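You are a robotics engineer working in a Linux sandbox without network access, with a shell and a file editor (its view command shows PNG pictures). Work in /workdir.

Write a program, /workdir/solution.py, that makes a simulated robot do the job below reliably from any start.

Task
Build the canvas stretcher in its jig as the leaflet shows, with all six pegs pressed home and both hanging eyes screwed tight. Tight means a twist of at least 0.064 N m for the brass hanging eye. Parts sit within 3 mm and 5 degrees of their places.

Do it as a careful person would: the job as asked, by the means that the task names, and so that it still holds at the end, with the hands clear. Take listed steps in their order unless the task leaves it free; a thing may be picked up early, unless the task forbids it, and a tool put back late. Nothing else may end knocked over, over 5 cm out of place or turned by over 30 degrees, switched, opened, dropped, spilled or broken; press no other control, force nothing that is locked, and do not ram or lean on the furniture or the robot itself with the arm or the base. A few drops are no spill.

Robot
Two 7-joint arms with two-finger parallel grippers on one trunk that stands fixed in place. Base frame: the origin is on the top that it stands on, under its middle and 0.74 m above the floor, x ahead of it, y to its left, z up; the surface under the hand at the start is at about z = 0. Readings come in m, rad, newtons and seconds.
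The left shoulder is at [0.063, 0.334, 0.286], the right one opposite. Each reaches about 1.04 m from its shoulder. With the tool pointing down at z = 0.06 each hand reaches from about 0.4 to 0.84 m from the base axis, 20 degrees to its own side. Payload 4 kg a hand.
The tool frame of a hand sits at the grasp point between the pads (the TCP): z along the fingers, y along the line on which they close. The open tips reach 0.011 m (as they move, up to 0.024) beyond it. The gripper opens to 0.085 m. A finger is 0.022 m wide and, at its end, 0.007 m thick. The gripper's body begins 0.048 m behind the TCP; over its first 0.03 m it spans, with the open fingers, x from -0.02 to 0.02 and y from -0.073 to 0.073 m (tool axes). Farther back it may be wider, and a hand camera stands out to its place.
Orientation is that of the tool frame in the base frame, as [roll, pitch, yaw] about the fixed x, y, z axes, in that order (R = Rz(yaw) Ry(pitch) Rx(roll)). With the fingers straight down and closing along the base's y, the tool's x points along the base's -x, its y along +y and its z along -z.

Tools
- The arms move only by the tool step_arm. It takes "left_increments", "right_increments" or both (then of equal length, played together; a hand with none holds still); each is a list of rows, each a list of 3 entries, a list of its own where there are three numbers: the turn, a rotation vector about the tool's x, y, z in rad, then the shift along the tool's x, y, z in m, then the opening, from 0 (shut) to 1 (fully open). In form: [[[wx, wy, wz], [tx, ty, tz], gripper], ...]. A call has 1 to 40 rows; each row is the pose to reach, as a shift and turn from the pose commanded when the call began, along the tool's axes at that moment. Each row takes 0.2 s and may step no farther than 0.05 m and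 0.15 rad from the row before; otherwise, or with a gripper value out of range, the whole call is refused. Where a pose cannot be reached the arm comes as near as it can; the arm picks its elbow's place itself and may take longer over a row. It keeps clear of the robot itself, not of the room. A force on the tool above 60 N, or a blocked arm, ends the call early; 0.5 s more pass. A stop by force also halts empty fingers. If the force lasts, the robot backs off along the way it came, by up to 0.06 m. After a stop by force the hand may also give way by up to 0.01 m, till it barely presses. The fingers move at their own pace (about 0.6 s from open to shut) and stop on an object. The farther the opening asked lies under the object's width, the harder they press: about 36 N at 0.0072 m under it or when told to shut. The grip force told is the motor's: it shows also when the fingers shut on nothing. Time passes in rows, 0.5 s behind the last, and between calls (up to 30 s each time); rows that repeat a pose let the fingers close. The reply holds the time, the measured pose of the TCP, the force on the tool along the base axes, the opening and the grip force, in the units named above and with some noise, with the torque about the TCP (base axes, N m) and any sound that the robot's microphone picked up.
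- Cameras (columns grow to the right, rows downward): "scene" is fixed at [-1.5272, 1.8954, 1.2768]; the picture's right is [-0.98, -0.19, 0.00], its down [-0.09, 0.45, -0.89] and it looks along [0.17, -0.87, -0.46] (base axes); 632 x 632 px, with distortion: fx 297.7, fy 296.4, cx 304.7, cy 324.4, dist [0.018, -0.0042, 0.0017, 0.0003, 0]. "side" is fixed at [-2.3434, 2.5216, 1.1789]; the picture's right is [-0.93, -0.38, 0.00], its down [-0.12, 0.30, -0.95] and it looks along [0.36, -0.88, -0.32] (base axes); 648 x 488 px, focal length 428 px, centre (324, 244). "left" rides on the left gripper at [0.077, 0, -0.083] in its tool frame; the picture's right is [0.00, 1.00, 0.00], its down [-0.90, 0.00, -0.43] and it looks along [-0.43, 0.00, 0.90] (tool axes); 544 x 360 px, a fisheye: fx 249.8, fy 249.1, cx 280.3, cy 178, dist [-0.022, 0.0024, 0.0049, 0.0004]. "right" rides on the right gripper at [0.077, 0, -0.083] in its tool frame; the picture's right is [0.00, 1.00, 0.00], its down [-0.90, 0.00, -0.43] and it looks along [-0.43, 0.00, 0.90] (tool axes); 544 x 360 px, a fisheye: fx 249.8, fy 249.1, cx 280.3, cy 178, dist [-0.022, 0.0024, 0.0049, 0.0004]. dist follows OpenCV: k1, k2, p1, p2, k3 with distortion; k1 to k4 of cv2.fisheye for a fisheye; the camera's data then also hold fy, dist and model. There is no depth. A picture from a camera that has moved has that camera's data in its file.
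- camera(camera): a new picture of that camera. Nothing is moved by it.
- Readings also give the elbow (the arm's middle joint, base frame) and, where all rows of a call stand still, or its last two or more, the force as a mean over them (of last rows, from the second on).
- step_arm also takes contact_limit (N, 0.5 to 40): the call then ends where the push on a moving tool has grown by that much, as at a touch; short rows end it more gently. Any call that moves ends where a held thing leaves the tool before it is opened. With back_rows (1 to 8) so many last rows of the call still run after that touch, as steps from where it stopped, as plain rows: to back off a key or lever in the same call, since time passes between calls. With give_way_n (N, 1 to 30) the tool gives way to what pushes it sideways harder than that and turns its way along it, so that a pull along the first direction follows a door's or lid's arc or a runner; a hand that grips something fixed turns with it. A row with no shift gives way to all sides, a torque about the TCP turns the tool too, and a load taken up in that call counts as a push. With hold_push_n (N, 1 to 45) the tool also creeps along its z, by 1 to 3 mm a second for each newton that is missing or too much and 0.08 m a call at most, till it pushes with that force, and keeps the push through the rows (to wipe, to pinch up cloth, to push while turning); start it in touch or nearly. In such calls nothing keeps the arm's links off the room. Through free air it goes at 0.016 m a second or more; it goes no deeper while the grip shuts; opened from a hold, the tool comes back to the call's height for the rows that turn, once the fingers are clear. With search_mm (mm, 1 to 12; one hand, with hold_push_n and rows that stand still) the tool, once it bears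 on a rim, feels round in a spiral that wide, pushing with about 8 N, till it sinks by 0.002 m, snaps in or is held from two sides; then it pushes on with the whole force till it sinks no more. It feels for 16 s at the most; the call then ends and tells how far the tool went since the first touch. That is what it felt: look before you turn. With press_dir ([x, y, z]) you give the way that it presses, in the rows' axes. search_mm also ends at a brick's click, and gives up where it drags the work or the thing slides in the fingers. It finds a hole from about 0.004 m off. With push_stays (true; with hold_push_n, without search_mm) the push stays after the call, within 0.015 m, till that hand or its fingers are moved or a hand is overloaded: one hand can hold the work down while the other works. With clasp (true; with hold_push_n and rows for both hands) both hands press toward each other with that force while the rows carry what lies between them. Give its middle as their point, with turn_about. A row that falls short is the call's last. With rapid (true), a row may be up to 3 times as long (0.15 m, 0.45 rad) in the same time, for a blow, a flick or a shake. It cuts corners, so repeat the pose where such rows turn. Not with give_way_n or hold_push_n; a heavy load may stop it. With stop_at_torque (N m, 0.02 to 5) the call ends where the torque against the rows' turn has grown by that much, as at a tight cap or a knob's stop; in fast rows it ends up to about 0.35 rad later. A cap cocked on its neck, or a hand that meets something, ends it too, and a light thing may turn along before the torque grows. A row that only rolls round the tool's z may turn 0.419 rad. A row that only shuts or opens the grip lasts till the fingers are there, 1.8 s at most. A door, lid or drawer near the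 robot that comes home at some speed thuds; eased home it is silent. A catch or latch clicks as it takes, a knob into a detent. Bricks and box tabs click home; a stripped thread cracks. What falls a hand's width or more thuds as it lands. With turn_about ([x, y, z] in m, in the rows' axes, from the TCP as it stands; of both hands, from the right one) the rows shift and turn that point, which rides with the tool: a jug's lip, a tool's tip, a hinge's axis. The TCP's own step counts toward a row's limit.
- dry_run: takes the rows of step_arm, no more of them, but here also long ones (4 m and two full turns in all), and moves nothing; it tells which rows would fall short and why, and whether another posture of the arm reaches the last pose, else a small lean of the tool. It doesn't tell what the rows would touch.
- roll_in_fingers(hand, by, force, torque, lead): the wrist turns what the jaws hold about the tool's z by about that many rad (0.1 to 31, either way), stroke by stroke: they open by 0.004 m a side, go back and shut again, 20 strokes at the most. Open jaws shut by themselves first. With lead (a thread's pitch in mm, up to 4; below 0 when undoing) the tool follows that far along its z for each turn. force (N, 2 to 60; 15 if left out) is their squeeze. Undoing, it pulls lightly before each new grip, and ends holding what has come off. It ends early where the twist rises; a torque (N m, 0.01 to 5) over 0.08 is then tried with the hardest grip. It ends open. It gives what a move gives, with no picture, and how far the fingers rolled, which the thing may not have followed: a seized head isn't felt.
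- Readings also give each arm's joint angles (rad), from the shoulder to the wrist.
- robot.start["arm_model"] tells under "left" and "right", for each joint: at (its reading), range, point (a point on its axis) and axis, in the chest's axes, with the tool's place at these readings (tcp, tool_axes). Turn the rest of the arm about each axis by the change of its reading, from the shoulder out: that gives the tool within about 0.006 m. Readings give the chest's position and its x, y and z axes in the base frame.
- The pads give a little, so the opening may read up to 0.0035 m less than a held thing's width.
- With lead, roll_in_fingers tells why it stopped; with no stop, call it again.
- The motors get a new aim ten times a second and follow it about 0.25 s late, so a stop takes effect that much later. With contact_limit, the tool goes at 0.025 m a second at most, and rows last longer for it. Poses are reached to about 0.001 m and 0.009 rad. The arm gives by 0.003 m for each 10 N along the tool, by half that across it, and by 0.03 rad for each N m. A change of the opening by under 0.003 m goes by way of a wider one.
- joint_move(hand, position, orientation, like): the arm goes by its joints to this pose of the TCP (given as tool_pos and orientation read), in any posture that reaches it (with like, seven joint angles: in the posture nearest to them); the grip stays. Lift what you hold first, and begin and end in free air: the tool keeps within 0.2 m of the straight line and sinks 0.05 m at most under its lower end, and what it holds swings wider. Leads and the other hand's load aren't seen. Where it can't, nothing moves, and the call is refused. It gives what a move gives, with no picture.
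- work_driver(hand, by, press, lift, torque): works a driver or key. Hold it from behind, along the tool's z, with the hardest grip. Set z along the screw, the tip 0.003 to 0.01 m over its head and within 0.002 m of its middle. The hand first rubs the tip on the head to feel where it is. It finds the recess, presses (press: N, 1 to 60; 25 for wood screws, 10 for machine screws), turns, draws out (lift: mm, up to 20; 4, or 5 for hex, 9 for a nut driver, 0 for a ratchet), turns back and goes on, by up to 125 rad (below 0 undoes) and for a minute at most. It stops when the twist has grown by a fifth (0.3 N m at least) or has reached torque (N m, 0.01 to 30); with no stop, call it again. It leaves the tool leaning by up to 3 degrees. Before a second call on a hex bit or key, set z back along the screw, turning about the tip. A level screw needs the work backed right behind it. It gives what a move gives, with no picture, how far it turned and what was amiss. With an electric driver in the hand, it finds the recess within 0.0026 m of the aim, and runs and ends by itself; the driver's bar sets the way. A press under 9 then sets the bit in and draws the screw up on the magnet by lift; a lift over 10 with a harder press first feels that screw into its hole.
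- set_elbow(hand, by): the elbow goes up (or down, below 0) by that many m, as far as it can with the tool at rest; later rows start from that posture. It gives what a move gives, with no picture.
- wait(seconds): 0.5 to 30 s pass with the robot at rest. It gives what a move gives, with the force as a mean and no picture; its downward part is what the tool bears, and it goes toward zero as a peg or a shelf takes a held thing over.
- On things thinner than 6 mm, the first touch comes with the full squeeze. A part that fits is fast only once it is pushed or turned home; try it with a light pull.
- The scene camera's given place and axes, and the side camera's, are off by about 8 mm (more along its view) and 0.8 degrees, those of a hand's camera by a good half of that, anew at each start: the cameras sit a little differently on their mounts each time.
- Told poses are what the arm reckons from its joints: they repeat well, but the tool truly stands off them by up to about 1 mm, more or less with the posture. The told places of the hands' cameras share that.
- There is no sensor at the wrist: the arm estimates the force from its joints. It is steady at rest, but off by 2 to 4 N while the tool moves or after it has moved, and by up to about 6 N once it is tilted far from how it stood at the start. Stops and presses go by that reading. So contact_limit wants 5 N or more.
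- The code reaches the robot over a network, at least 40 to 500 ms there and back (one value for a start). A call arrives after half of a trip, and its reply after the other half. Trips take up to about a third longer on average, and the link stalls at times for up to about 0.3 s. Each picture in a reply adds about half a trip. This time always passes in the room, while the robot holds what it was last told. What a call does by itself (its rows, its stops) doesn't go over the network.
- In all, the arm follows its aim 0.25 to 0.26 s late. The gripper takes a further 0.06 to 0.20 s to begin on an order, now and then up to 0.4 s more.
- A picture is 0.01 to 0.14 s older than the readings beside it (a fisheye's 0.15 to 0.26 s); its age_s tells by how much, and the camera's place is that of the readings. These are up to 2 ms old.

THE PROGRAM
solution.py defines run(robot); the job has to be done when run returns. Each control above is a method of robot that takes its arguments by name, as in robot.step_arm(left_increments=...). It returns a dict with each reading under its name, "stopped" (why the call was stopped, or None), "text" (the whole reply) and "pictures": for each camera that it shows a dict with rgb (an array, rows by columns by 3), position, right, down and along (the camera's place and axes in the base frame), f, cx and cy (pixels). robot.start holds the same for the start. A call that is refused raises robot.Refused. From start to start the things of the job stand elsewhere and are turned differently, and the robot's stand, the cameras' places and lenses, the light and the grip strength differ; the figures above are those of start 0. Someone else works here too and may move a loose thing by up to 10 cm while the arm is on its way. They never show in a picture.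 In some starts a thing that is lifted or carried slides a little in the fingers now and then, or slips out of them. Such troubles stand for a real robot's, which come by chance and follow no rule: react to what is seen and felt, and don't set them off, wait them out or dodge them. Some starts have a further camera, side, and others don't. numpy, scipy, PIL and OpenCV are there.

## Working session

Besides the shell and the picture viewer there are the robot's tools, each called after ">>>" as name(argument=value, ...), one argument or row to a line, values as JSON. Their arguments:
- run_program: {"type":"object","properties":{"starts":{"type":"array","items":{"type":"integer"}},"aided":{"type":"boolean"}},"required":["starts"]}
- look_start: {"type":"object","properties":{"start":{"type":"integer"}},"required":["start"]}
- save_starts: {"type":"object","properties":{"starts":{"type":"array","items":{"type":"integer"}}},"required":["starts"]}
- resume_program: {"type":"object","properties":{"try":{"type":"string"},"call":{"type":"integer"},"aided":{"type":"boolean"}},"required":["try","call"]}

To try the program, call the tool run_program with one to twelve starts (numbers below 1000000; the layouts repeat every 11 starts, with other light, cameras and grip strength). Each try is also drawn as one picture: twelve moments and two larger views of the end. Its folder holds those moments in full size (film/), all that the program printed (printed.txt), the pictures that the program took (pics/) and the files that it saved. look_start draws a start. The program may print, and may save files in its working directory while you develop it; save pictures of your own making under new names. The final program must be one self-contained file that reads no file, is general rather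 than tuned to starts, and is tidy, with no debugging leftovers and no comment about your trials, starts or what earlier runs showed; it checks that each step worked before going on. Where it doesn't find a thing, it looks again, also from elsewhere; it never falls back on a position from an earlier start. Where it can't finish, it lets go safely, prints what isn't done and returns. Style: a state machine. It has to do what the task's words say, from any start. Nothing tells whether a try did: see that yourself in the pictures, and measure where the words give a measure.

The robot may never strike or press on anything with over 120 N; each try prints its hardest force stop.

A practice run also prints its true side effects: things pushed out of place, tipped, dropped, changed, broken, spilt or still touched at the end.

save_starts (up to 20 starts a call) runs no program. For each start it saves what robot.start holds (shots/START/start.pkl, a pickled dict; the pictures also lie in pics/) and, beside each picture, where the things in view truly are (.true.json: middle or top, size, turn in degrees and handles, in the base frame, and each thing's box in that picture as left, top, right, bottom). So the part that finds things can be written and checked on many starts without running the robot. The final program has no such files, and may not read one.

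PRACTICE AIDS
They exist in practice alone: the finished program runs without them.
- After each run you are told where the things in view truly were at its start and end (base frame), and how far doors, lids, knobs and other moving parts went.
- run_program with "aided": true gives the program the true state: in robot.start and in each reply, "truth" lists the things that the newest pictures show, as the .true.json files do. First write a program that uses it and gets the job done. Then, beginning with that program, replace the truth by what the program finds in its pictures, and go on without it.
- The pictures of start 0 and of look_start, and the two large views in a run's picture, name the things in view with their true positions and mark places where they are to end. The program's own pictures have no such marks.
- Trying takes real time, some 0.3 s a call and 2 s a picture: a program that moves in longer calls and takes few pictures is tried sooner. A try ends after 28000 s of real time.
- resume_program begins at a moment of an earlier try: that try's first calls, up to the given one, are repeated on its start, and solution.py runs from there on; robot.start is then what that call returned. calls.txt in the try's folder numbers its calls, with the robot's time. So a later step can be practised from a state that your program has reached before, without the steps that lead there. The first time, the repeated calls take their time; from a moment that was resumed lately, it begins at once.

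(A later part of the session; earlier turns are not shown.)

```bash
cd /workdir && cat dev/s6_scene.py && cat dev/s5_finders.py
```

```text
# ------------------------------------------------------------------------------------- the scene

LEAFLET_LEAN, LEAFLET_HALF_WIDTH = 30.5 * DEG, 0.214
SHANK = {PEG: 0.016, EYE: 0.013}        # how deep a part's tip is in its hole at the end
SET_IN = {PEG: 0.008, EYE: 0.008}       # how deep it goes in without force

SURE = 0.62                             # the quality from which a fitted small part is believed

# The places of the parts in the jig's axes, in the leaflet's order.
SEATS = ([Thing(LONG_BAR, level(x, 0, PLATE_TOP, np.pi / 2)) for x in (-SPAN_X, SPAN_X)]
         + [Thing(SHORT_BAR, level(0, y, PLATE_TOP)) for y in (SPAN_Y, -SPAN_Y)]
         + [Thing(BRACE, level(0, 0, PLATE_TOP))]
         + [Thing(PEG, level(x, y, FRAME_TOP - SHANK[PEG])) for y in (SPAN_Y, 0, -SPAN_Y) for x in (-SPAN_X, SPAN_X)]
         + [Thing(EYE, level(0, y, FRAME_TOP - SHANK[EYE])) for y in (SPAN_Y, -SPAN_Y)])
BAR_SEATS, HOLES = SEATS[:5], SEATS[5:]


def apart(part, other):
    return np.linalg.norm(part.centre - other.centre) > 0.014


class Scene:
    """What is known of the bench: the room, the jig with what sits in it, and the loose things."""

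    def __init__(self):
        self.leaflet = self.jig = self.board = None
        self.loose = []
        self.hints = []         # what may be a small part, but did not show well
        self.filled = {}        # seat -> the thing in it, in the jig's axes
        self.done = set()       # seats whose bar lies home, whose peg is pressed or whose eye is tight

    def place(self, seat):
        return seat.carried(self.jig.pose)

    def free_seats(self, kind):
        return [seat for seat in SEATS if seat.kind is kind and seat not in self.filled]

    def loose_ones(self, kind):
        return [thing for thing in self.loose if thing.kind in (kind, ON_SIDE.get(kind))]

    def room(self):
        """The leaning leaflet, the shelf above it and the wall behind it."""
        if self.leaflet is None:
            return []
        front = self.leaflet[0, 3]
        return [slab(self.leaflet @ turn(LEAFLET_LEAN * Y), (0, 0.2), (-LEAFLET_HALF_WIDTH, LEAFLET_HALF_WIDTH), (0, 0.31)),
                slab(np.eye(4), (front - 0.015, 1), (-2, 2), (0.62, 0.7)),
                slab(np.eye(4), (front + 0.21, 1), (-2, 2), (0, 1))]

    def leaflet_cover(self):
        """The part of the bench that the leaflet takes up or hides."""
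        return [slab(self.leaflet, (0, 0.3), (-LEAFLET_HALF_WIDTH, LEAFLET_HALF_WIDTH), (0, 0.3))]

    def boxes(self, *without):
        """Everything that is in the way, but for these things or seats."""
        things = [thing for thing in (self.jig, self.board, *self.loose) if thing and thing not in without]
        things += [thing.carried(self.jig.pose) for seat, thing in self.filled.items() if seat not in without]
        return self.room() + [box for thing in things for box in thing.boxes]

    def fill(self, seat, thing):
        self.filled[seat] = thing.carried(inverse(self.jig.pose))

    def empty(self, seat):
        self.filled.pop(seat, None)
        self.done.discard(seat)

    def forget(self, thing):
        self.loose, self.hints = ([other for other in things if other is not thing] for things in (self.loose, self.hints))

    def solids(self):
        """The boxes of all but the small parts."""
        return self.boxes(*HOLES, *(thing for thing in self.loose if thing.kind in SHANK))

    def gap_under(self, part):
        """How far the small part is above the bench, or whatever else is under it."""
        balls, floors = part.balls, 0
        for box in self.solids():
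            over = box.distance(balls[:, :3] * [1, 1, 0] + (box.top - 0.001) * Z) < 0
            floors = np.maximum(floors, box.top * (over & (balls[:, 2] > box.top - 0.003)))
        return (balls[:, 2] - balls[:, 3] - floors).min()

    def in_board(self, thing):
        return self.board and thing.kind in SHANK and self.board.boxes[0].distance(thing.pose[:3, 3]) < -0.003

    def on_jig(self, thing):
        return self.jig.boxes[0].distance(thing.centre * [1, 1, 0] + PLATE_TOP / 2 * Z) < 0

    def may_be_loose(self, part):
        """Whether a fitted small part is neither sunk into a solid nor one that sits in the frame."""
        head = part.balls[part.kind.balls[:, 2] > SHANK[PEG], :3]
        sunk = np.any([box.distance(head) < 0 for box in self.solids()], 0).mean() > 0.3
        seated = [self.place(seat) for seat in self.filled if seat.kind is part.kind]
        return not sunk and all(apart(part, other) for other in seated)

    def settled(self, views, part):
        """The small part fitted again at the height at which it rests on what is under it."""
        gap, upright = self.gap_under(part), inverse(part.pose) @ frame(part.centre)
        if not -0.002 < gap < 0.0045:
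            return part
        fit = fit_part(views, part.kind, raised(part.pose, -gap), springs((5, 5, 0.05), (0.1, 0.1, 5), upright), self.boxes())
        return Thing(part.kind, fit.pose, part.quality)

    def seen_again(self, view, thing, listed):
        """The loose thing as a view from just above shows it, or as it was known if that view is poor."""
        boxes, upright = self.boxes(listed), inverse(thing.pose) @ frame(thing.centre)
        if thing.kind in SHANK and not view.shows(thing.centre[None], boxes)[0]:
            return thing
        if thing.kind in SHANK:
            seen = fit_part([view], thing.kind, thing.pose, springs((2.5, 2.5, 0.4), (0.1, 0.1, 6), upright), boxes)
        else:
            seen = fit_thing([view], thing.kind, thing.pose, springs((8, 8, 1), (0.3, 0.3, 3), upright), 0.2, boxes=boxes)
        if np.linalg.norm(seen.centre - thing.centre) > 0.008 or seen.quality < 0.45:
            raise Surprise(f"the {thing.kind.name} is no longer where it was")
        return seen if seen.quality > 0.72 else thing

    def bar_in(self, views, seat):
        """The bar that the views show lying home in the seat, or None."""
        place = self.place(seat)
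        above = [box for other in BAR_SEATS if other in self.filled and seat.kind is LONG_BAR and other.kind is not LONG_BAR
                 for box in self.place(other).boxes]
        heads = [box for hole in HOLES if hole in self.filled for box in self.place(hole).boxes]
        bar = fit_thing(views, seat.kind, place.pose, NUDGED if seat in self.done else LYING, 0.25, reach=0.004, boxes=above + heads)
        off = np.abs(bar.boxes[0].corners() - place.boxes[0].corners()).max()
        return bar if bar.quality > 0.55 and off < 0.0045 else None

    def part_in(self, views, hole):
        """The peg or eye that the views show standing in the hole, or None."""
        place, boxes = self.place(hole), self.boxes(hole)
        starts = [place.pose @ level(0, 0, 0.002, yaw) for yaw in ([0] if hole.kind is PEG else np.arange(0, 180, 30) * DEG)]
        upright = springs((5, 5, 10), (3, 3, 60))
        part = best_of([fit_part(views, hole.kind, start, upright, boxes) for start in starts], 0.5)
        if part is None:
            return None
        *aside, proud = apply(inverse(place.pose), apply(part.pose, SHANK[hole.kind] * Z)) - SHANK[hole.kind] * Z
        return part if np.hypot(*aside) < 0.005 and -0.004 < proud < 0.013 and part.pose[2, 2] > 0.95 else None

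    def note_leaflet(self, views):
        leaflet = find_leaflet(views)
        if leaflet is not None:
            self.leaflet = leaflet

    def read(self, views):
        """Finds everything anew in the views of a survey."""
        self.note_leaflet(views)
        if self.leaflet is None:
            raise Surprise("the leaflet is not to be seen")
        jig = find_jig(views, self.jig, [] if self.jig is None else self.boxes(self.jig, *self.loose))
        if jig is None:
            raise Surprise("the jig is not to be seen")
        self.jig, self.loose, self.hints = jig, [], []
        self.board = find_peg_board(views, self.leaflet_cover())
        self.read_seats(views)
        self.read_bars(views)
        for kind in (PEG, EYE):
            needed = len(self.free_seats(kind))
            for rank, part in enumerate(self.loose_parts(views, kind) if needed else ()):
                (self.loose if part.quality > (SURE if rank < needed else 0.85) else self.hints).append(part)

    def read_seats(self, views):
        for seat in BAR_SEATS[::-1]:
            if self.bar_in(views, seat):
                self.filled[seat] = seat
                self.done.add(seat)
            elif not any(upper in self.done for upper in (SEATS[2:] if seat.kind is LONG_BAR else HOLES)):
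                self.empty(seat)
        for hole in HOLES if all(seat in self.filled for seat in BAR_SEATS) else ():
            part = self.part_in(views, hole)
            if part:
                self.fill(hole, part)
            elif hole not in self.done:
                self.empty(hole)

    def read_bars(self, views):
        """Finds the loose bars on the bench. Any that are still missing may have fallen: they may lean
        on an edge, lie across the frame, or lie on their side."""
        seated = [self.place(seat) for seat in BAR_SEATS if seat in self.filled]
        covered = self.leaflet_cover() + [thing.boxes[0] for thing in (self.board, *seated) if thing]
        pitched, wide = np.outer((0, -12, 12), Y), [(LYING, 0.016), (FREE, 0.006)]
        searches = [(False, 0.013, [0 * Y], [(LYING, 0.006)]), (False, 0.02, [0 * Y], wide)]
        searches += [(False, height, pitched, wide) for height in (0.044, 0.032)]
        searches += [(True, height, [0 * Z, 180 * Z], wide) for height in (0.018, 0.033, 0.046)]
        for on_side, *search in searches:
            missing = [ON_SIDE[kind] if on_side else kind for kind in ON_SIDE
                       if len(self.free_seats(kind)) > sum(bar.quality > 0.85 for bar in self.loose_ones(kind))]
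            bars = distinct(seated + self.loose + find_bars(views, covered, missing, *search))
            self.loose = [bar for bar in bars if bar not in seated]

    def loose_parts(self, views, kind):
        """What looks like a part of this kind and sits in no hole, the best fitted first."""
        boxes, parts = self.boxes(*self.loose_ones(kind)), []
        for spot in part_spots(views, kind, self.leaflet_cover(), 12):
            part = find_part(views, kind, spot, boxes)
            if part and part.quality > 0.35 and self.may_be_loose(part) and all(apart(part, other) for other in parts):
                parts.append(part)
        return sorted(parts, key=lambda part: -part.quality)

    def follow(self, views, covers=()):
        """Takes up small shifts of the jig and the peg board that the views show."""
        for thing in filter(None, (self.jig, self.board)):
            boxes = self.boxes(thing) + list(covers)
            outline = apply(thing.pose, thing.kind.outline[:, :3])
            near = [view.shows(outline, boxes) & (unit(view.eye - outline)[:, 2] > 0.5) for view in views]
            if np.any(near, 0).mean() > 0.2:
                fit = fit_thing(views, thing.kind, thing.pose, NUDGED, 0.1, boxes=boxes)
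                if fit.quality < 0.45:
                    raise Surprise(f"the {thing.kind.name} is no longer where it was")
                thing.pose = level(*fit.pose[:2, 3], 0, heading(fit.pose[:3, 0]))

    def hole_in(self, view, hole, covers=()):
        """Where this very view shows the mouth of the hole; if it shows too little of the bar, the jig tells."""
        seat = min(BAR_SEATS[2:], key=lambda seat: distance(seat.pose, hole.pose))
        bar = fit_thing([view], seat.kind, self.place(seat).pose, springs((3, 3, 1), (0.2, 0.2, 1)), 0.12,
                        reach=0.005, boxes=self.boxes(self.jig, *BAR_SEATS) + list(covers))
        jig_pose = bar.pose @ inverse(seat.pose) if bar.quality > 0.5 else self.jig.pose
        return apply(jig_pose, [*hole.pose[:2, 3], FRAME_TOP])

# ------------------------------------------------------------------------------------- finding things

CELL = 0.003
BENCH = ((-0.03, -0.69), (0.75, 0.58))
HALF_TURN = np.arange(-90, 90, 2) * DEG


def springs(millimetres, degrees, anchor=np.eye(4)):
    """What holds a fit to its start: how far it may well shift along and turn about the axes of
    the anchor, which is a frame in the thing's own axes."""
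    axes, origin = anchor[:3, :3].T, anchor[:3, 3]
    to_anchor = np.block([[axes, -axes @ np.cross(np.eye(3), origin)], [np.zeros((3, 3)), axes]])
    return to_anchor * 2.5 / np.r_[np.multiply(millimetres, 0.001), np.multiply(degrees, DEG)][:, None]


FREE = springs((80, 80, 80), (45, 45, 45))
LYING = springs((80, 80, 80), (1.5, 45, 45))
ON_BENCH = springs((80, 80, 0.8), (0.15, 0.15, 45))
NUDGED = springs((4, 4, 5), (0.1, 0.1, 0.7))


def mosaic(views, material, height, covered=(), unseen=0.0):
    """The bench from above: from -0.5 to 0.5, how well the views agree that the material is at this height."""
    points = floor_points(*BENCH, height, CELL)
    total = weights = 0
    for view in views:
        weight = view.sample(view.free, points) * ramp(unit(view.eye - points)[..., 2], 0.45, 0.9) ** 2
        total, weights = total + weight * (view.sample(view.maps[material], points) - 0.5), weights + weight
    shares = (total + 0.002 * unseen) / (weights + 0.002)
    for box in covered:
        shares[box.distance(points) < 0.003] = -0.5
    return np.float32(shares)


def peaks(scores, spacing, least, count):
    """The cells of the highest local maxima."""
    cells, kept = np.argwhere((scores == maximum_filter(scores, spacing)) & (scores > least)), []
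    for cell in cells[np.argsort(-scores[tuple(cells.T)])]:
        if len(kept) < count and all(np.abs(cell - other).max() > spacing / 2 for other in kept):
            kept.append(cell)
    return kept


def rough_places(shares, kind, yaws, count, least=0.45):
    """Where the kind's pattern fits the mosaic best: level poses on the bench."""
    reach = int(np.linalg.norm(np.abs(kind.pattern)[:, :4].reshape(-1, 2, 2).max(2), axis=1).max() / CELL) + 1
    around = floor_points([-reach * CELL] * 2, [(reach + 0.5) * CELL] * 2, 0, CELL)
    scores = []
    for yaw in yaws:
        x, y, _ = (around @ turn(yaw * Z)[:3, :3]).transpose(2, 0, 1)
        patches = [(ramp(np.minimum.reduce([x - x0, x1 - x, y - y0, y1 - y]), -CELL / 2, CELL / 2), weight)
                   for x0, x1, y0, y1, weight in kind.pattern]
        kernel = sum(weight * patch / patch.sum() for patch, weight in patches)
        scores.append(cv2.filter2D(shares, -1, np.float32(kernel), borderType=cv2.BORDER_REPLICATE))
    turns = np.argmax(scores, 0)
    return [level(*(BENCH[0] + CELL * cell), 0, yaws[turns[tuple(cell)]])
            for cell in peaks(np.max(scores, 0), 9, least, count)]


def improve(pose, start, slopes, misses, stiffness):
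    """One least squares step of the pose; the springs hold it to the start pose."""
    back = inverse(pose) @ start
    slopes = np.vstack([*slopes, stiffness])
    misses = np.concatenate([*misses, stiffness @ np.r_[back[:3, 3], rotvec_of(back[:3, :3])]])
    step = np.linalg.lstsq(slopes, misses, rcond=None)[0]
    step /= max(1, np.linalg.norm(step[:3]) / 0.005, np.linalg.norm(step[3:]) / 0.25)
    return pose @ frame(step[:3]) @ turn(step[3:])


def edge_misses(view, outline, pose, shade, reach, boxes):
    """For the edge samples that the view shows: their index, how many pixels off the picture has
    the edge, the slopes of that, and how clear the edge is."""
    points, outward = outline[:, :3].copy(), outline[:, 3:6]
    sight = unit(apply(inverse(pose), view.eye) - points)
    points[:, 2] -= outline[:, 6] * ((sight * outward).sum(1) > 0)
    index = np.flatnonzero((sight[:, 2] > 0.35) & view.shows(apply(pose, points + 0.002 * outward), boxes)
                           & view.shows(apply(pose, points - 0.002 * outward)))
    if not len(index):
        return index, np.zeros(0), np.zeros((0, 6)), np.zeros(0)
    points, outward = points[index], outward[index]
    pixels, slopes = view.slopes(pose, points)
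    tangent = unit(np.einsum("ni,nij->nj", np.cross(Z, outward), slopes[:, :3]))
    normal = tangent[:, ::-1] * [1, -1]
    scale = np.einsum("ni,nij,nj->n", outward, slopes[:, :3], normal)
    normal *= np.sign(scale)[:, None]
    span = max(2.0, reach * np.median(np.abs(scale)))
    steps = np.arange(-np.ceil(span) - 1, np.ceil(span) + 1.1, 0.25)
    across = np.float32(pixels[:, None] + steps[:, None] * normal[:, None])
    profile = gaussian_filter1d(cv2.remap(view.maps[shade], across[..., 0], across[..., 1], cv2.INTER_LINEAR), 3, 1)
    fall, steps = profile[:, :-8] - profile[:, 8:], steps[4:-4]
    best = (fall * np.exp(-0.5 * (steps / span) ** 2)).argmax(1)
    near = np.maximum(fall - 0.6 * fall[np.arange(len(fall)), best, None], 0) * (np.abs(steps - steps[best, None]) < 1.6)
    misses = near @ steps / (near.sum(1) + 1e-9)
    return index, misses, np.einsum("nij,nj->ni", slopes, normal), ramp(fall[np.arange(len(fall)), best], 0.02, 0.12)


def fit_edges(views, outline, start, stiffness, shade, reach=0.006, boxes=()):
    """The pose near the start at which the outline lies on the edges in the views, and for each
    sample the share of the views showing it that agree (NaN if none shows it)."""
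    pose = start
    for reach in reach * np.array([1, 1, 0.7, 0.5, 0.3, 0.2, 0.2]):
        found = [edge_misses(view, outline, pose, shade, reach, boxes) for view in views]
        index, misses, slopes, clear = (np.concatenate(column) for column in zip(*found))
        weights = np.sqrt(clear / (1 + (misses / max(0.6, 500 * reach)) ** 2))
        pose = improve(pose, start, [slopes * weights[:, None]], [misses * weights], stiffness)
    agree = np.bincount(index, (np.abs(misses) < 1.2) & (clear > 0.3), len(outline))
    shown = np.bincount(index, minlength=len(outline))
    return pose, np.where(shown, agree / np.maximum(shown, 1), np.nan)


def fit_thing(views, kind, start, stiffness=FREE, least_shown=0.5, shade="bright", **options):
    """The thing as fitted to the views; its quality is the share of its outline that they confirm."""
    pose, agreement = fit_edges(views, kind.outline, start, stiffness, "green" if kind is JIG else shade, **options)
    return Thing(kind, pose, np.nansum(agreement) / max(np.isfinite(agreement).sum(), least_shown * len(agreement)))


def best_of(things, least):
    best = max(things, key=lambda thing: thing.quality, default=None)
    return best if best and best.quality >= least else None


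def find_leaflet(views):
    """The middle of the leaflet's lower edge, x toward the wall."""
    places = rough_places(mosaic(views, "paper", 0.003), LEAFLET, np.arange(-20, 21, 2) * DEG, 1, 0.5)
    return places[0] if places else None


def find_jig(views, last_seen=None, boxes=()):
    places = rough_places(mosaic(views, "plate", PLATE_TOP), JIG, HALF_TURN, 4, 0.15)
    fits = [fit_thing(views, JIG, pose, ON_BENCH, reach=0.008) for pose in places]
    if last_seen:
        fits.append(fit_thing(views, JIG, last_seen.pose, ON_BENCH, boxes=boxes))
    return best_of(fits, 0.5)


def find_peg_board(views, covered):
    places = rough_places(mosaic(views, "wood", 0.026, covered), PEG_BOARD, HALF_TURN, 2)
    return best_of([fit_thing(views, PEG_BOARD, pose @ turn(half * Z), ON_BENCH) for pose in places for half in (0, np.pi)], 0.6)


def overlap(a, b):
    spine = a.centre + np.outer(np.linspace(-0.4, 0.4, 9) * a.kind.size[0], a.pose[:3, 0])
    return (b.boxes[0].distance(spine) < 0.004).mean() > 0.4


def find_bars(views, covered, kinds, height, tilts, stages):
    """Fits of bars of these kinds with their middle at about this height. Each fit starts from one of
    the tilts (rotation vectors in degrees) and goes through the stages (stiffness and reach)."""
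    shares = mosaic(views, "wood", height + 0.003, covered)
    bars = []
    for kind in kinds:
        for pose, tilt in itertools.product(rough_places(shares, kind, HALF_TURN, 12, 0.3), tilts):
            bar = Thing(kind, raised(pose, height) @ turn(tilt * DEG) @ frame(-kind.size[2] / 2 * Z))
            if not any(other.quality > 0.93 and overlap(bar, other) for other in bars):
                for stiffness, reach in stages:
                    bar = fit_thing(views, kind, bar.pose, stiffness, 0.8, reach=reach)
                bars.append(bar)
    return bars


def distinct(bars):
    """Of fits that overlap the best one, if it is good enough."""
    found = []
    for bar in sorted(bars, key=lambda bar: -bar.quality):
        if bar.quality > 0.65 and not any(overlap(bar, other) for other in found):
            found.append(bar)
    return found


def window(view, point, reach):
    """The pixels (rows by columns by 2) of the picture within reach of the point."""
    half = int(reach * view.focal[0] / np.linalg.norm(point - view.eye)) + 3
    steps = np.arange(-half, half + 1)
    return np.float32(np.dstack(np.meshgrid(steps, steps)) + np.round(view.project(point)))


def crop(image, pixels):
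    return cv2.remap(image, pixels[..., 0], pixels[..., 1], cv2.INTER_NEAREST)


def silhouette(view, balls, pixels):
    """How many pixels outside the image of the balls each pixel lies, and which ball is nearest."""
    centres = view.project(balls[:, :3]).astype(np.float32)
    radii = balls[:, 3] * view.focal[0] / np.linalg.norm(balls[:, :3] - view.eye, axis=1)
    outside = np.hypot(pixels[..., :1] - centres[:, 0], pixels[..., 1:] - centres[:, 1]) - np.float32(radii)
    return outside.min(-1), outside.argmin(-1)


def contrast(outside, scale, weights=1.0):
    """Weights that compare a silhouette with a band round it; scale is in pixels per metre."""
    inside = ramp(outside, 0.5, -0.5) * weights
    band = ramp(outside, 1, 2) * (outside < 2 + 0.003 * scale) * weights
    return np.float32(inside / (inside.sum() + 1) - band / (band.sum() + 1))


def resting_attitudes(kind):
    """Ways in which a small part may stand or lie, each with its middle at the origin."""
    if kind is PEG:
        tilts = [(0 * X, 1, 360), (180 * X, 1, 360), (45 * X, 8, 360), (88 * X, 18, 360)]
    else:
        tilts = [(0 * X, 6, 180), (92 * X, 24, 360)] + [(tilt * axis, 12, 360) for tilt in (55, 130) for axis in (X, Y)]
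    return [turn(yaw * Z) @ turn(tilt * DEG) @ frame(-kind.size[2] / 2 * Z)
            for tilt, count, span in tilts for yaw in np.arange(count) * span * DEG / count]


def rough_parts(views, kind, spot, reach, count):
    """The poses near the spot at which the part's silhouette suits the views best."""
    across = np.arange(-reach, reach + 1e-6, 0.002)
    places = grid(spot[0] + across, spot[1] + across, np.arange(0.004, 0.056, 0.0025))
    attitudes = resting_attitudes(kind)
    scores = np.zeros((len(attitudes), len(places)))
    for view in views:
        small = window(view, spot, kind.size[2] / 2 + 0.006)
        large = window(view, spot, kind.size[2] / 2 + reach + 0.035)
        shares = crop(view.maps[kind.material], large)
        lookup = np.float32(view.project(places) - view.project(spot) + len(large) // 2).reshape(len(across), -1, 2)
        for score, attitude in zip(scores, attitudes):
            outside, _ = silhouette(view, Thing(kind, moved(attitude, spot)).balls, small)
            response = cv2.filter2D(shares, -1, contrast(outside, view.focal[0] / np.linalg.norm(spot - view.eye)))
            score += cv2.remap(response, lookup[..., 0], lookup[..., 1], cv2.INTER_LINEAR).ravel()
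    return [moved(attitudes[i], places[scores[i].argmax()]) for i in np.argsort(-scores.max(1))[:count]]


def silhouette_misses(view, part, blur, boxes):
    """Slopes and misses of the pixels along the part's outline, and how well the view confirms it."""
    balls, pixels = part.balls, window(view, part.centre, part.kind.size[2] / 2 + 0.008)
    fronts = balls[:, :3] + balls[:, 3:] * unit(view.eye - balls[:, :3])
    shown = np.flatnonzero(~view.hidden(fronts, boxes))
    if len(shown) < len(balls) / 4:
        return np.zeros((0, 6)), np.zeros(0), np.nan
    outside, nearest = silhouette(view, balls[shown], pixels)
    nearest = shown[nearest]
    depths = np.linalg.norm(fronts - view.eye, axis=1)[nearest, None]
    usable = crop(view.free, pixels) * ~view.hidden(view.eye + depths * view.rays(pixels), boxes)
    shares = crop(view.maps[part.kind.material], pixels)
    quality = (contrast(outside, view.focal[0] / depths.mean(), usable) * shares).sum()
    rim = (np.abs(outside) < 3 * blur) & (usable > 0)
    centres, slopes = view.slopes(part.pose, part.kind.balls[:, :3])
    expected = 1 / (1 + np.exp(1.7 * outside[rim] / blur))
    misses = cv2.GaussianBlur(shares, (0, 0), 0.8 * blur)[rim] - expected
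    trust = np.where(misses > 0, 1 / np.sqrt(1 + (misses / 0.4) ** 2), 1)
    swell = trust * 1.7 / blur * expected * (1 - expected)
    slopes = swell[:, None] * np.einsum("nij,nj->ni", slopes[nearest[rim]], unit(pixels[rim] - centres[nearest[rim]]))
    both = np.c_[slopes, trust * misses]
    both -= np.outer(swell, swell @ both) / (swell @ swell + 1e-9)     # a fatter or thinner image tells nothing
    return both[:, :6], both[:, 6], quality if usable[outside < 0].mean() > 0.3 else np.nan


def fit_part(views, kind, start, stiffness=FREE, boxes=()):
    """The small part as fitted to the views; its quality is how well it stands out in them."""
    pose, covers = start, [view.in_front_of(Thing(kind, start).centre, 0.025, boxes) for view in views]
    for blur in (2, 2, 1.4, 1.4, 1, 1, 1, 1):
        slopes, misses, qualities = zip(*[silhouette_misses(view, Thing(kind, pose), blur, cover)
                                          for view, cover in zip(views, covers)])
        pose = improve(pose, start, slopes, misses, stiffness)
    return Thing(kind, pose, np.nansum(qualities) / max(np.isfinite(qualities).sum(), min(2, len(views))))


def find_part(views, kind, spot, boxes, reach=0.012):
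    """The part of this kind near the spot, from the four views that show it nearest."""
    views = [view for view in views if view.shows(spot[None] + 0.008 * Z, boxes)[0]]
    views = sorted(views, key=lambda view: np.linalg.norm(view.eye - spot) / unit(view.eye - spot)[2])[:4]
    if len(views) < 2:
        return None
    fits = [fit_part(views, kind, pose, boxes=boxes) for pose in rough_parts(views, kind, spot, reach, 3)]
    return best_of([fit for fit in fits if fit.bottom > -0.005], 0.0)


def part_spots(views, kind, covered, count):
    """Places where something has the colour of this kind of part."""
    heights = np.array([0.006, 0.018, 0.03, 0.042])
    layers = np.array([cv2.GaussianBlur(mosaic(views, kind.material, height, covered, -0.5), (0, 0), kind.size[0] / 3 / CELL)
                       for height in heights]) + 0.5
    return [np.r_[BENCH[0] + CELL * cell, heights[layers[:, cell[0], cell[1]].argmax()]]
            for cell in peaks(layers.max(0), 9, 0.12, count)]
```

```bash
cd /workdir && cat dev/s4_shapes.py dev/s3_camera.py && cat dev/ds.py
```

```text
# ------------------------------------------------------------------------------------- the parts

BAR_HEIGHT, PLATE_TOP, FENCE_TOP = 0.018, 0.017, 0.025
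FRAME_TOP = PLATE_TOP + BAR_HEIGHT
SPAN_X, SPAN_Y = 0.0985, 0.1365
HOLE_RADIUS, PILOT_RADIUS = 0.005, 0.002


def edge(start, end, height, drop=0.0):
    """Samples of a level edge whose face lies on its left: rows of point, outward direction, and
    how far the wall below the edge drops if that wall has the face's colour."""
    start, end = np.array([*start, height]), np.array([*end, height])
    count = int(np.linalg.norm(end - start) / 0.009) + 2
    shares = (np.arange(count) + 1) / (count + 1)
    return np.c_[start + np.outer(shares, end - start), np.tile([*np.cross(unit(end - start), Z), drop], (count, 1))]


def rectangle(xs, ys, height, drop=0.0):
    corners = [(xs[0], ys[0]), (xs[1], ys[0]), (xs[1], ys[1]), (xs[0], ys[1])]
    return np.vstack([edge(corners[i - 1], corners[i], height, drop) for i in range(4)])


def rim(x, y, height, radius):
    ring = np.array([compass(yaw) for yaw in np.arange(0, 360, 22.5) * DEG])
    return np.c_[[x, y, height] + radius * ring, -ring, np.zeros(len(ring))]


def framed(xs, ys, band):
    """A pattern for the coarse search: the material inside the rectangle, none in a band round it."""
    before, after = np.array([-band, -0.003]), np.array([0.003, band])
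    return [(*xs, *ys, 1.0), (*(xs[0] + before), *ys, -0.15), (*(xs[1] + after), *ys, -0.15),
            (*xs, *(ys[0] + before), -0.3), (*xs, *(ys[1] + after), -0.3)]


@dataclass(eq=False)
class Kind:
    """The shape of a thing in its own axes."""
    name: str
    material: str
    solids: list = field(default_factory=list)      # x, y and z ranges of the boxes that hold it
    pattern: list = None                            # x range, y range and weight of patches, from above
    outline: np.ndarray = None                      # samples of its edges
    balls: np.ndarray = None                        # balls that fill it; a small part's tip is its origin
    hold: float = 0.0                               # how far from its tip a small part is gripped
    width: float = 0.0                              # its width between the jaws

    @property
    def size(self):
        return np.ptp(self.solids[0], axis=1)


def bar_kind(name, length, width, holes, notches=()):
    x, y = length / 2, width / 2
    stops = [-x, *notches, x]
    heights = itertools.cycle([BAR_HEIGHT / 2, BAR_HEIGHT] if notches else [BAR_HEIGHT])
    spans = list(zip(stops, stops[1:], heights))
    edges = [edge((a, -y), (b, -y), z) for a, b, z in spans] + [edge((b, y), (a, y), z) for a, b, z in spans]
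    edges += [edge((x, -y), (x, y), spans[0][2]), edge((-x, y), (-x, -y), spans[0][2])]
    edges += [rim(at, 0, spans[0][2], radius) for at, radius in holes]
    balls = grid(np.linspace(0.008 - x, x - 0.008, 14), (0.008 - y, y - 0.008), [BAR_HEIGHT / 2], [0.011])
    return Kind(name, "wood", [((-x, x), (-y, y), (0, BAR_HEIGHT))], framed((-x, x), (-y, y), 0.012),
                np.vstack(edges), balls, width=width)


def side_kind(bar, notches, toward):
    """The bar as it lies on its side, with its top toward +y and its notches toward +y or -y (toward: 1 or -1)."""
    x, y, top = bar.size[0] / 2, BAR_HEIGHT / 2, bar.width
    stops = [x, *notches[::-1], -x]
    corners = [(-x, -y), (x, -y)] + [(at, i % 2 * y) for i, span in enumerate(zip(stops, stops[1:])) for at in span]
    outline = np.vstack([edge(corners[i - 1], corners[i], top) for i in range(len(corners))])
    balls = bar.balls[:, [0, 2, 1, 3]] + [0, -y, top / 2, 0]
    return Kind(bar.name + " on its side", "wood", [((-x, x), (-y, y), (0, top))], framed((-x, x), (-y, y), 0.012),
                outline * [1, toward, 1, 1, toward, 1, 1], balls, width=BAR_HEIGHT)


def jig_kind():
    fences = [((0.1153, 0.1288), (0.104, 0.1669)), ((0.06, 0.1288), (0.1534, 0.1669)), ((0.07, 0.0817), (0.0706, 0.095))]
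    drop = FENCE_TOP - PLATE_TOP
    corner = [(0.1288, 0.104), (0.1153, 0.104), (0.1153, 0.1534), (0.06, 0.1534), (0.06, 0.1669)]
    quarter = np.vstack([rectangle(*fences[2], FENCE_TOP, drop)]
                        + [edge(b, a, FENCE_TOP, drop) for a, b in zip(corner, corner[1:])])
    signs = grid((-1, 1), (-1, 1))
    solids = [((-0.132, 0.132), (-0.17, 0.17), (0, PLATE_TOP))]
    solids += [(sx * np.array(xs), sy * np.array(ys), (0, FENCE_TOP)) for sx, sy in signs for xs, ys in fences]
    pattern = [(*sorted(xs), *sorted(ys), -0.04) for xs, ys, _ in solids[1:]]
    pattern += [(*patch[:4], patch[4] if patch[4] > 0 else patch[4] / 2) for patch in framed(*solids[0][:2], 0.018)]
    return Kind("jig", "plate", solids, pattern, np.vstack([quarter * [sx, sy, 1, sx, sy, 1, 1] for sx, sy in signs]))


def peg_board_kind():
    block, top = ((-0.11, 0.11), (-0.05, 0.05)), 0.026
    holes = [rim(x, y, top, 0.0025 if x > 0.05 else 0.0055) for x in (-0.085, -0.035, 0.015, 0.085) for y in (-0.025, 0.025)]
    return Kind("peg board", "wood", [(*block, (0, top)), ((-0.12, 0.14), (-0.06, 0.19), (0, 0.006))],
                framed(*block, 0.015), np.vstack([rectangle(*block, top), *holes]))


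def ring_of_balls(radius, height, ball, count):
    return [(*(radius * compass(yaw))[:2], height, ball) for yaw in np.arange(count) * 2 * np.pi / count]


def peg_kind():
    balls = [(0, 0, z, 0.00475) for z in np.arange(0.006, 0.018, 0.0028)] + ring_of_balls(0.0018, 0.0022, 0.0022, 6)
    for z, ball in ((0.018, 0.002), (0.0208, 0.003), (0.0237, 0.003), (0.0265, 0.002)):
        balls += ring_of_balls(0.008 - ball, z, ball, 14)
    return Kind("peg", "peg", [((-0.008, 0.008), (-0.008, 0.008), (0, 0.0285))],
                balls=np.array(balls + [(0, 0, 0.0223, 0.0062)]), hold=0.0223, width=0.016)


def eye_kind():
    balls = [(0, 0, z, 0.0018) for z in np.arange(0.0018, 0.017, 0.0018)] + ring_of_balls(0.0035, 0.0145, 0.0015, 10)
    balls += [(x, 0, 0.027 + y, r) for x, y, _, r in ring_of_balls(0.0093, 0, 0.0017, 32)]
    return Kind("eye", "brass", [((-0.011, 0.011), (-0.003, 0.003), (0, 0.038))],
                balls=np.array(balls), hold=0.027, width=0.022)


END_HOLES = [(-SPAN_X, HOLE_RADIUS), (SPAN_X, HOLE_RADIUS)]
LONG_NOTCHES, SHORT_NOTCHES = (-0.1205, -0.012, 0.012, 0.1205), (-0.0825, 0.0825)
LONG_BAR = bar_kind("long bar", 0.305, 0.032, [(x, HOLE_RADIUS) for x in (-SPAN_Y, 0, SPAN_Y)], LONG_NOTCHES)
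SHORT_BAR = bar_kind("short bar", 0.229, 0.032, END_HOLES + [(0, PILOT_RADIUS)])
BRACE = bar_kind("brace", 0.229, 0.024, END_HOLES)
ON_SIDE = {LONG_BAR: side_kind(LONG_BAR, LONG_NOTCHES, 1), SHORT_BAR: side_kind(SHORT_BAR, SHORT_NOTCHES, -1),
           BRACE: side_kind(BRACE, SHORT_NOTCHES, -1)}
JIG, PEG_BOARD, PEG, EYE = jig_kind(), peg_board_kind(), peg_kind(), eye_kind()
LEAFLET = Kind("leaflet", "paper", pattern=[(0, 0.018, -0.21, 0.21, 1), (-0.025, 0, -0.24, 0.24, -1),
                                            (0, 0.009, -0.24, -0.21, -0.1), (0, 0.009, 0.21, 0.24, -0.1)])


@dataclass(eq=False)
class Thing:
    kind: Kind
    pose: np.ndarray
    quality: float = 1.0

    @property
    def boxes(self):
        return [slab(self.pose, *spans) for spans in self.kind.solids]

    @property
    def centre(self):
        return apply(self.pose, np.mean(self.kind.solids[0], 1))

    @property
    def balls(self):
        return np.c_[apply(self.pose, self.kind.balls[:, :3]), self.kind.balls[:, 3]]

    @property
    def bottom(self):
        return (self.balls @ [0, 0, 1, -1]).min()

    def carried(self, pose):
        """The thing in the base frame, if its own pose is given in the axes of this pose."""
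        return Thing(self.kind, pose @ self.pose, self.quality)

# ------------------------------------------------------------------------------------- pictures

MOUNT = along((0.077, 0, -0.083), (-0.43, 0, 0.903), Y) @ turn(np.pi / 2 * Z)
LENS_FIELD = 59 * DEG
BENCH_TINT = (-0.06, 0.13)


def ramp(values, low, high):
    return np.clip((values - low) / (high - low), 0, 1)


def viewpoint(target, reach, yaw, slant):
    """The tool pose whose camera looks at the target from this far, slanted from straight down."""
    attitude = turn(yaw * Z) @ turn((25.5 * DEG - slant) * Y) @ turn(np.pi * Y)
    camera = attitude @ MOUNT
    return moved(attitude, target - reach * camera[:3, 2] - camera[:3, 3])


def colour_cast(tints):
    """The tint that grey has in a camera's pictures, told by the green bench top."""
    green = tints[:, 1] - 3 * tints[:, 0]
    bench = np.median(tints[green > np.percentile(green, 85)], 0)
    for _ in range(5):
        bench = np.median(tints[np.linalg.norm(tints - bench, axis=1) < 0.05], 0)
    return bench - np.float32(BENCH_TINT)


def disc(width):
    return cv2.getStructuringElement(cv2.MORPH_ELLIPSE, (width, width))


def matte(rgb, rough):
    """A rough mask made true to the picture: a pixel on its rim is a mix of the colours on both sides."""
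    core = cv2.morphologyEx(np.float32(rough > 0.5), cv2.MORPH_OPEN, disc(3))
    near = cv2.dilate(core, disc(7))
    inner, outer = (cv2.GaussianBlur(rgb * weights[..., None], (13, 13), 1.3)
                    / (cv2.GaussianBlur(weights, (13, 13), 1.3)[..., None] + 1e-12)
                    for weights in (cv2.GaussianBlur(core, (7, 7), 1.3) ** 6, 1 - near))
    share = ((rgb - outer) * (inner - outer)).sum(-1) / (((inner - outer) ** 2).sum(-1) + 1)
    redder = np.log((rgb[..., 0] + 8) / (rgb[..., 1] + 8) * (outer[..., 1] + 8) / (outer[..., 0] + 8))
    return np.maximum(near * np.clip(share, 0, ramp(redder, 0.02, 0.15)), cv2.erode(core, disc(5)))


def material_maps(rgb, light, tints):
    """How much each pixel looks like each material. Tints are log(red / green), log(green / blue)."""
    red, yellow = tints[..., 0], tints[..., 1]
    peg = ramp(np.minimum(red - 0.6 * yellow - 0.11, red - 0.2), -0.04, 0.04)
    glare = ramp(light, 5.45, 5.53)
    grey = ramp(np.hypot(red, yellow - 0.02), 0.11, 0.06)
    gold = cv2.GaussianBlur(yellow + 0.3 * red, (0, 0), 0.6)
    thin_gold = cv2.morphologyEx(gold, cv2.MORPH_TOPHAT, disc(13))
    return {"wood": np.maximum(ramp(np.minimum(red + 0.02, yellow - 0.16), -0.02, 0.03) * (1 - peg), glare),
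            "plate": grey * (1 - glare), "paper": ramp(red - yellow, -0.13, -0.07) * ramp(light, 4.3, 4.7),
            "bright": np.exp(light - 5), "warm": 0.5 * (red + yellow) + 0.4 * light, "green": -5 * red,
            "peg": matte(np.float32(rgb), peg),
            "brass": ramp(thin_gold, 0.04, 0.24) * (1 - cv2.dilate(peg, np.ones((3, 3))))}


class View:
    """One picture of a hand's fisheye camera, with the place that it was taken from."""

    def __init__(self, picture, arm, blockers):
        """blockers: balls (x, y, z, radius in the base frame) that stand for the robot's body."""
        self.rgb, self.arm, self.tool, self.gap = picture["rgb"], arm, arm.pose, arm.gap
        self.focal, self.middle = np.array([picture["f"], picture["fy"]]), np.array([picture["cx"], picture["cy"]])
        self.lens = np.r_[picture["dist"][::-1], 1]
        self.correct(arm.camera_fix)
        self.free = self.free_pixels(blockers)
        logs = np.log(cv2.GaussianBlur(self.rgb.astype(np.float32), (0, 0), 0.6) + 8)
        self.light = logs[..., :2].mean(2)
        if arm.cast is None:
            arm.cast = colour_cast(-np.diff(logs)[self.free > 0])
        self.maps = material_maps(self.rgb, self.light, -np.diff(logs) - arm.cast)

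    def correct(self, fix):
        self.pose = self.tool @ MOUNT @ frame(fix[:3]) @ turn(fix[3:])
        self.eye = self.pose[:3, 3]

    def project(self, points):
        local = (points - self.eye) @ self.pose[:3, :3]
        aside = np.hypot(local[..., 0], local[..., 1]) + 1e-12
        off_axis = np.minimum(np.arctan2(aside, local[..., 2]), 1.5)
        spread = off_axis * np.polyval(self.lens, off_axis ** 2) / aside
        return local[..., :2] * spread[..., None] * self.focal + self.middle

    def rays(self, pixels):
        flat = (pixels - self.middle) / self.focal
        spread = off_axis = np.linalg.norm(flat, axis=-1, keepdims=True) + 1e-12
        for _ in range(6):
            off_axis = spread / np.polyval(self.lens, np.minimum(off_axis, 1.5) ** 2)
        return np.concatenate([flat * np.sin(off_axis) / spread, np.cos(off_axis)], -1) @ self.pose[:3, :3].T

    def sample(self, image, points):
        """The image's values at these points, which come as an array of rows by columns by 3."""
        pixels = self.project(points).astype(np.float32)
        return cv2.remap(image, pixels[..., 0], pixels[..., 1], cv2.INTER_LINEAR)

    def slopes(self, pose, points):
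        """Pixels of points that are given in the pose's axes, and how a small shift and turn of the pose moves them."""
        nudges = np.concatenate([np.broadcast_to(np.eye(3), (len(points), 3, 3)), np.cross(np.eye(3), points[:, None])], 1)
        pixels = self.project(apply(pose, points))
        return pixels, (self.project(apply(pose, points[:, None] + 1e-5 * nudges)) - pixels[:, None]) / 1e-5

    def shows(self, points, boxes=()):
        """Which of the points are in the picture, with neither the robot nor a box in front of them."""
        return (self.sample(self.free, points[None])[0] > 0.99) & ~self.hidden(points, boxes)

    def hidden(self, points, boxes):
        return np.any([np.zeros(points.shape[:-1], bool)] + [box.hides(self.eye, points) for box in boxes], 0)

    def in_front_of(self, point, reach, boxes):
        """Those of the boxes that may hide something within reach of the point."""
        return [box for box in boxes if box.hides(self.eye, point, reach)]

    def free_pixels(self, blockers):
        """1 where the picture shows the room, 0 where it shows the robot or the lens's rim."""
        free = np.zeros(self.rgb.shape[:2], np.uint8)
        cv2.circle(free, np.int32(self.middle), int(LENS_FIELD * self.focal[0]), 1, -1)
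        tip = tip_reach(self.gap)
        for side in (-1, 1):
            inner = side * self.gap / 2
            links = [slab(self.tool, (-0.0115, 0.0115), (inner, inner + side * 0.009), (tip - 0.04, tip)),
                     slab(self.tool, (-0.014, 0.014), (inner + side * 0.004, inner + side * 0.015), (tip - 0.05, tip - 0.012)),
                     slab(self.tool, (-0.02, 0.02), (inner - side * 0.002, side * 0.07), (tip - 0.075, tip - 0.04)),
                     slab(self.tool, (-0.03, 0.03), (0, side * 0.07), (-0.08, -0.06))]
            for link in links:
                cv2.fillConvexPoly(free, cv2.convexHull(np.int32(self.project(link.corners()))), 0)
        rim = np.array([compass(yaw) for yaw in np.arange(0, 360, 30) * DEG])
        for *centre, radius in blockers:
            away = centre - self.eye
            if angle(away, self.pose[:3, 2]) < LENS_FIELD + np.arcsin(min(1, radius / np.linalg.norm(away))):
                outline = apply(along(centre, away, self.pose[:3, 0] + 1e-3), radius * rim)
                cv2.fillConvexPoly(free, cv2.convexHull(np.int32(self.project(outline))), 0)
        return cv2.erode(free, np.ones((5, 5)), borderValue=0).astype(np.float32)


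def floor_points(low, high, height, cell):
    """A level grid of points; its rows run along x, its columns along y."""
    xs, ys = np.meshgrid(np.arange(low[0], high[0], cell), np.arange(low[1], high[1], cell), indexing="ij")
    return np.dstack([xs, ys, np.full_like(xs, height)])


def track_texture(views):
    """Spots on the bench that three or more of the views show: their pixels in each view, or NaN."""
    spots = np.array([view.eye - view.pose[:3, 2] * view.eye[2] / view.pose[2, 2] for view in views])
    points = floor_points(spots.min(0) - 0.12, spots.max(0) + 0.12, 0.006, 0.001)
    maps, masks = [], []
    for view in views:
        light = view.sample(view.light, points)
        detail = cv2.GaussianBlur(light, (0, 0), 0.8) - cv2.GaussianBlur(light, (0, 0), 8)
        maps.append(np.uint8(np.clip(128 + 300 * detail, 0, 255)))
        usable = (view.sample(view.free, points) > 0.99) & (unit(view.eye - points)[..., 2] > 0.6)
        masks.append(cv2.erode(np.uint8(usable), np.ones((19, 19)), borderValue=0))
    tracks, flow = [], dict(winSize=(15, 15), maxLevel=2)
    for first, mask in zip(maps, masks):
        corners = cv2.goodFeaturesToTrack(first, 200, 0.01, 12, mask=mask, blockSize=7)
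        if corners is None:
            continue
        pixels = []
        for view, other, usable in zip(views, maps, masks):
            there = cv2.calcOpticalFlowPyrLK(first, other, corners, None, **flow)[0]
            back = cv2.calcOpticalFlowPyrLK(other, first, there, None, **flow)[0]
            cells = there[:, 0, ::-1]
            good = usable[tuple(np.clip(np.int32(cells), 0, np.array(usable.shape) - 1).T)] > 0
            good &= np.linalg.norm(back - corners, axis=2)[:, 0] < 0.5
            found = view.project(points[0, 0] + 0.001 * cells @ np.eye(3)[:2])
            pixels.append(np.where(good[:, None], found, np.nan))
        tracks.append(pixels)
    tracks = np.concatenate(tracks, 1) if tracks else np.zeros((len(views), 0, 2))
    return tracks[:, np.isfinite(tracks[..., 0]).sum(0) >= 3]


def meeting_points(eyes, rays, weights):
    """For each column of rays (views by points by 3), the point that is nearest to them all."""
    across = (np.eye(3) - rays[..., None] * rays[..., None, :]) * weights[..., None, None]
    pull = np.einsum("vnij,vj->ni", across, eyes)
    return np.linalg.solve(across.sum(0) + 1e-9 * np.eye(3), pull[..., None])[..., 0]


def calibrate(views, fix):
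    """How the camera truly sits on its mount: the shift and turn that make the views agree with
    each other and with the bench top at z = 0. None if they show too little to tell."""
    for first_scale in (3, 1):
        tracks = track_texture(views)
        weights = seen = np.isfinite(tracks[..., 0]) * 1.0
        if len(seen[0]) < 60:
            return None
        local = [view.rays(np.nan_to_num(pixels)) @ view.pose[:3, :3] for view, pixels in zip(views, tracks)]

        def misses(fix):
            for view in views:
                view.correct(fix)
            eyes = np.array([view.eye for view in views])
            rays = np.array([ray @ view.pose[:3, :3].T for view, ray in zip(views, local)])
            points = meeting_points(eyes, rays, weights)
            return (unit(points - eyes[:, None]) - rays) * views[0].focal[0], points[:, 2]

        def residuals(fix):
            errors, heights = misses(fix)
            return np.r_[(errors * np.sqrt(weights)[..., None]).ravel(), 150 * heights * on_bench, fix * 100]

        on_bench = 0
        for scale in (first_scale, 1, 0.7, 0.5, 0.5):
            fix = least_squares(residuals, fix, x_scale=0.001, max_nfev=4).x
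            errors, heights = misses(fix)
            weights = seen / (1 + (errors ** 2).sum(-1) / scale ** 2) ** 2
            agreed = weights.sum(0) > 1.8
            if agreed.sum() < 40:
                return None
            lowest = heights[agreed & (heights < np.percentile(heights[agreed], 20) + 0.003)]
            on_bench = agreed & (np.abs(heights - np.median(lowest)) < 0.002) & (first_scale == 1)
    return fix

import sys; sys.path.insert(0,'/workdir/dev')
import subprocess; subprocess.run(['python3','/workdir/dev/build.py','lib'])
from lib import *
import pickle,glob,time,os
class FR:
    def __init__(s,start): s.start=start
def blockers_of(arms,h):
    o=arms['left' if h=='right' else 'right']; return np.r_[arms[h].chain.column,o.chain.body(o.posture)]
def load(run,cal=True):
    """returns views (list, each with .hand,.truth), arms"""
    L=pickle.load(open(f'/workdir/runs/{run}/log.pkl','rb')); st=L[0][2]; rd=dict(st)
    arms={h:Arm(FR(st),h,rd) for h in('left','right')}; V=[]
    cache=f'/tmp/fix_{run}.pkl'
    if cal and os.path.exists(cache):
        for h,f in pickle.load(open(cache,'rb')).items(): arms[h].camera_fix=f
    for n,k,r in L:
        if n=='camera': rd.update(r['state'])
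        if n in('start','camera'):
            for h in('left','right'):
                if h in r['pictures']:
                    v=View(r['pictures'][h],arms[h],blockers_of(arms,h)); v.hand=h; v.truth=r.get('truth'); v.start=n=='start'; V.append(v)
    return V,arms
RUNS=['013_start%d'%s for s in (13,14,15,16,17,18,19,20,22,23)]
def tile(ims,cols,path='/tmp/m.png',scale=1):
    ims=[np.uint8(np.clip(i*255,0,255)) if i.dtype!=np.uint8 else i for i in ims]
    ims=[np.dstack([i]*3) if i.ndim==2 else i for i in ims]
    if scale!=1: ims=[cv2.resize(i,None,fx=scale,fy=scale,interpolation=cv2.INTER_AREA if scale<1 else cv2.INTER_NEAREST) for i in ims]
    h=max(i.shape[0] for i in ims)+2; w=max(i.shape[1] for i in ims)+2
    W=np.zeros((h*((len(ims)+cols-1)//cols),w*cols,3),np.uint8)
    for k,i in enumerate(ims): W[k//cols*h:k//cols*h+i.shape[0],k%cols*w:k%cols*w+i.shape[1]]=i
    cv2.imwrite(path,W[...,::-1])
def truths(V):
    T=[]
    for v in V:
        for t in v.truth or []:
            if 'yaw' in t and not any(t['name']==u['name'] and np.linalg.norm(np.subtract(t['centre'],u['centre']))<0.02 for u in T): T.append(t)
    return T
def err(thing,T,name):
    c=thing.centre; t=min([t for t in T if name in t['name']],key=lambda t:np.linalg.norm(c-t['centre']))
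    dy=(np.degrees(heading(thing.pose[:3,0]))-t['yaw']+45)%90-45
    return '%s q%.2f d%s yaw%.1f tilt%.1f/%d'%(thing.kind.name,thing.quality,((c-t['centre'])*1e3).round(1),dy,np.degrees(angle(thing.pose[:3,2],Z)),t['tilt'])
def draw(v,things,scale=1):
    im=cv2.resize(v.rgb,None,fx=scale,fy=scale,interpolation=cv2.INTER_CUBIC)
    for t in things:
        P=t.kind.outline[:,:3] if t.kind.outline is not None else t.kind.balls[:,:3]
        for u in (v.project(apply(t.pose,P))+0.5)*scale-0.5: cv2.circle(im,np.int32(u*16),8,(255,0,255) if t.kind.outline is not None else (0,0,255),-1,shift=4)
    return im
KINDS={k.name:k for k in (LONG_BAR,SHORT_BAR,BRACE,PEG,EYE,*ON_SIDE.values())}
def scene_of(run):
    d=pickle.load(open(f'/tmp/sc_{run}.pkl','rb')); sc=Scene(); sc.leaflet=d['leaflet']; sc.jig=Thing(JIG,d['jig']); sc.board=Thing(PEG_BOARD,d['board'])
    sc.loose=[Thing(KINDS[n],p,q) for n,p,q in d['loose']]; return sc
def arms_of(run):
    st=pickle.load(open(f'/workdir/runs/{run}/log.pkl','rb'))[0][2]; rd=dict(st); return {h:Arm(FR(st),h,rd) for h in('left','right')}
def pics(run):
    """raw pictures in order with truth"""
    L=pickle.load(open(f'/workdir/runs/{run}/log.pkl','rb'))
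    return [list(r['pictures'].values())[0]['rgb'] for n,k,r in L if n=='camera']
def calibrated(run):
    """views (index = pic number) with the cameras calibrated as in the job"""
    cache=f'/tmp/fix_{run}.pkl'
    if not os.path.exists(cache):
        V,arms=load(run); F={}
        for h,n in (('left',7),('right',8)): F[h]=calibrate([v for v in V if v.hand==h][:n],np.zeros(6))
        pickle.dump(F,open(cache,'wb'))
    V,arms=load(run); return V[2:],arms
def state_scene(run,call):
    S=pickle.load(open(f'/workdir/runs/{run}/states.pkl','rb')); d=S[call]; K={**KINDS,'jig':JIG,'peg board':PEG_BOARD}
    sc=Scene(); t=lambda x: x and Thing(K[x[0]],x[1],x[2])
    sc.leaflet=d['leaflet']; sc.jig=t(d['jig']); sc.board=t(d['board']); sc.loose=[t(x) for x in d['loose']]; sc.hints=[t(x) for x in d['hints']]
    sc.filled={SEATS[i]:t(x) or SEATS[i] for i,x in d['filled'].items()}; sc.done={SEATS[i] for i in d['done']}
    return sc
def arms_at(run,call):
    L=pickle.load(open(f'/workdir/runs/{run}/log.pkl','rb')); st=L[0][2]; rd=dict(st)
    for n,k,r in L[1:call+1]: rd.update(r.get('state',r))
    return {h:Arm(FR(st),h,rd) for h in('left','right')}
def views_at(run,numbers):
    """dict pic number -> calibrated view, only these"""
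    L=pickle.load(open(f'/workdir/runs/{run}/log.pkl','rb')); st=L[0][2]; rd=dict(st)
    S=pickle.load(open(f'/workdir/runs/{run}/states.pkl','rb')); fix=S[max(S)]['fix']
    arms={h:Arm(FR(st),h,rd) for h in('left','right')}; V={}; i=-1
    for h in arms: arms[h].camera_fix,arms[h].cast=fix[h][:2]
    for n,k,r in L:
        if n!='camera': continue
        i+=1
        if i in numbers:
            rd.update(r['state']); h=k['camera']; v=View(r['pictures'][h],arms[h],blockers_of(arms,h)); v.hand=h; v.truth=r.get('truth'); V[i]=v
    return V
def surveys(run):
    """(start call, end call) of each survey"""
    import re
    marks=[(m[1],int(m[2])) for m in re.finditer(r'^== (\w+) t \S+ call (\d+)',open(f'/workdir/runs/{run}/out.txt').read(),re.M)]
    return [(c,marks[i+1][1]) for i,(n,c) in enumerate(marks[:-1]) if n=='survey']
def cache_surveys(run,which):
    """saves the raw views of these surveys to /tmp/sv/"""
    os.makedirs('/tmp/sv',exist_ok=True)
    L=pickle.load(open(f'/workdir/runs/{run}/log.pkl','rb')); calls=[i for i,(n,k,r) in enumerate(L) if n=='camera']; del L
    S=pickle.load(open(f'/workdir/runs/{run}/states.pkl','rb'))
    for lo,hi in surveys(run):
        if lo not in which: continue
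        V=list(views_at(run,[j for j,c in enumerate(calls) if lo<c<=hi]).values()); out=[]
        for v in V:
            d={k:x for k,x in v.__dict__.items() if k not in('maps','light','arm','free')}; d['cast']=v.arm.cast; d['free']=np.uint8(v.free); out.append(d)
        pickle.dump((out,max(k for k in S if k<=lo) if lo else None,min(k for k in S if k>=hi-1)),open(f'/tmp/sv/{run}_{lo}.pkl','wb'))
def survey_of(name):
    """views, scene before, scene after"""
    out,a,b=pickle.load(open(f'/tmp/sv/{name}.pkl','rb')); V=[]; run=name.rsplit('_',1)[0]
    for d in out:
        v=View.__new__(View); v.__dict__.update(d); v.free=np.float32(v.free)
        logs=np.log(cv2.GaussianBlur(v.rgb.astype(np.float32),(0,0),0.6)+8); v.light=logs[...,:2].mean(2)
        v.maps=material_maps(v.rgb,v.light,-np.diff(logs)-d['cast']); V.append(v)
    return V,a is not None and state_scene(run,a),state_scene(run,b)
```

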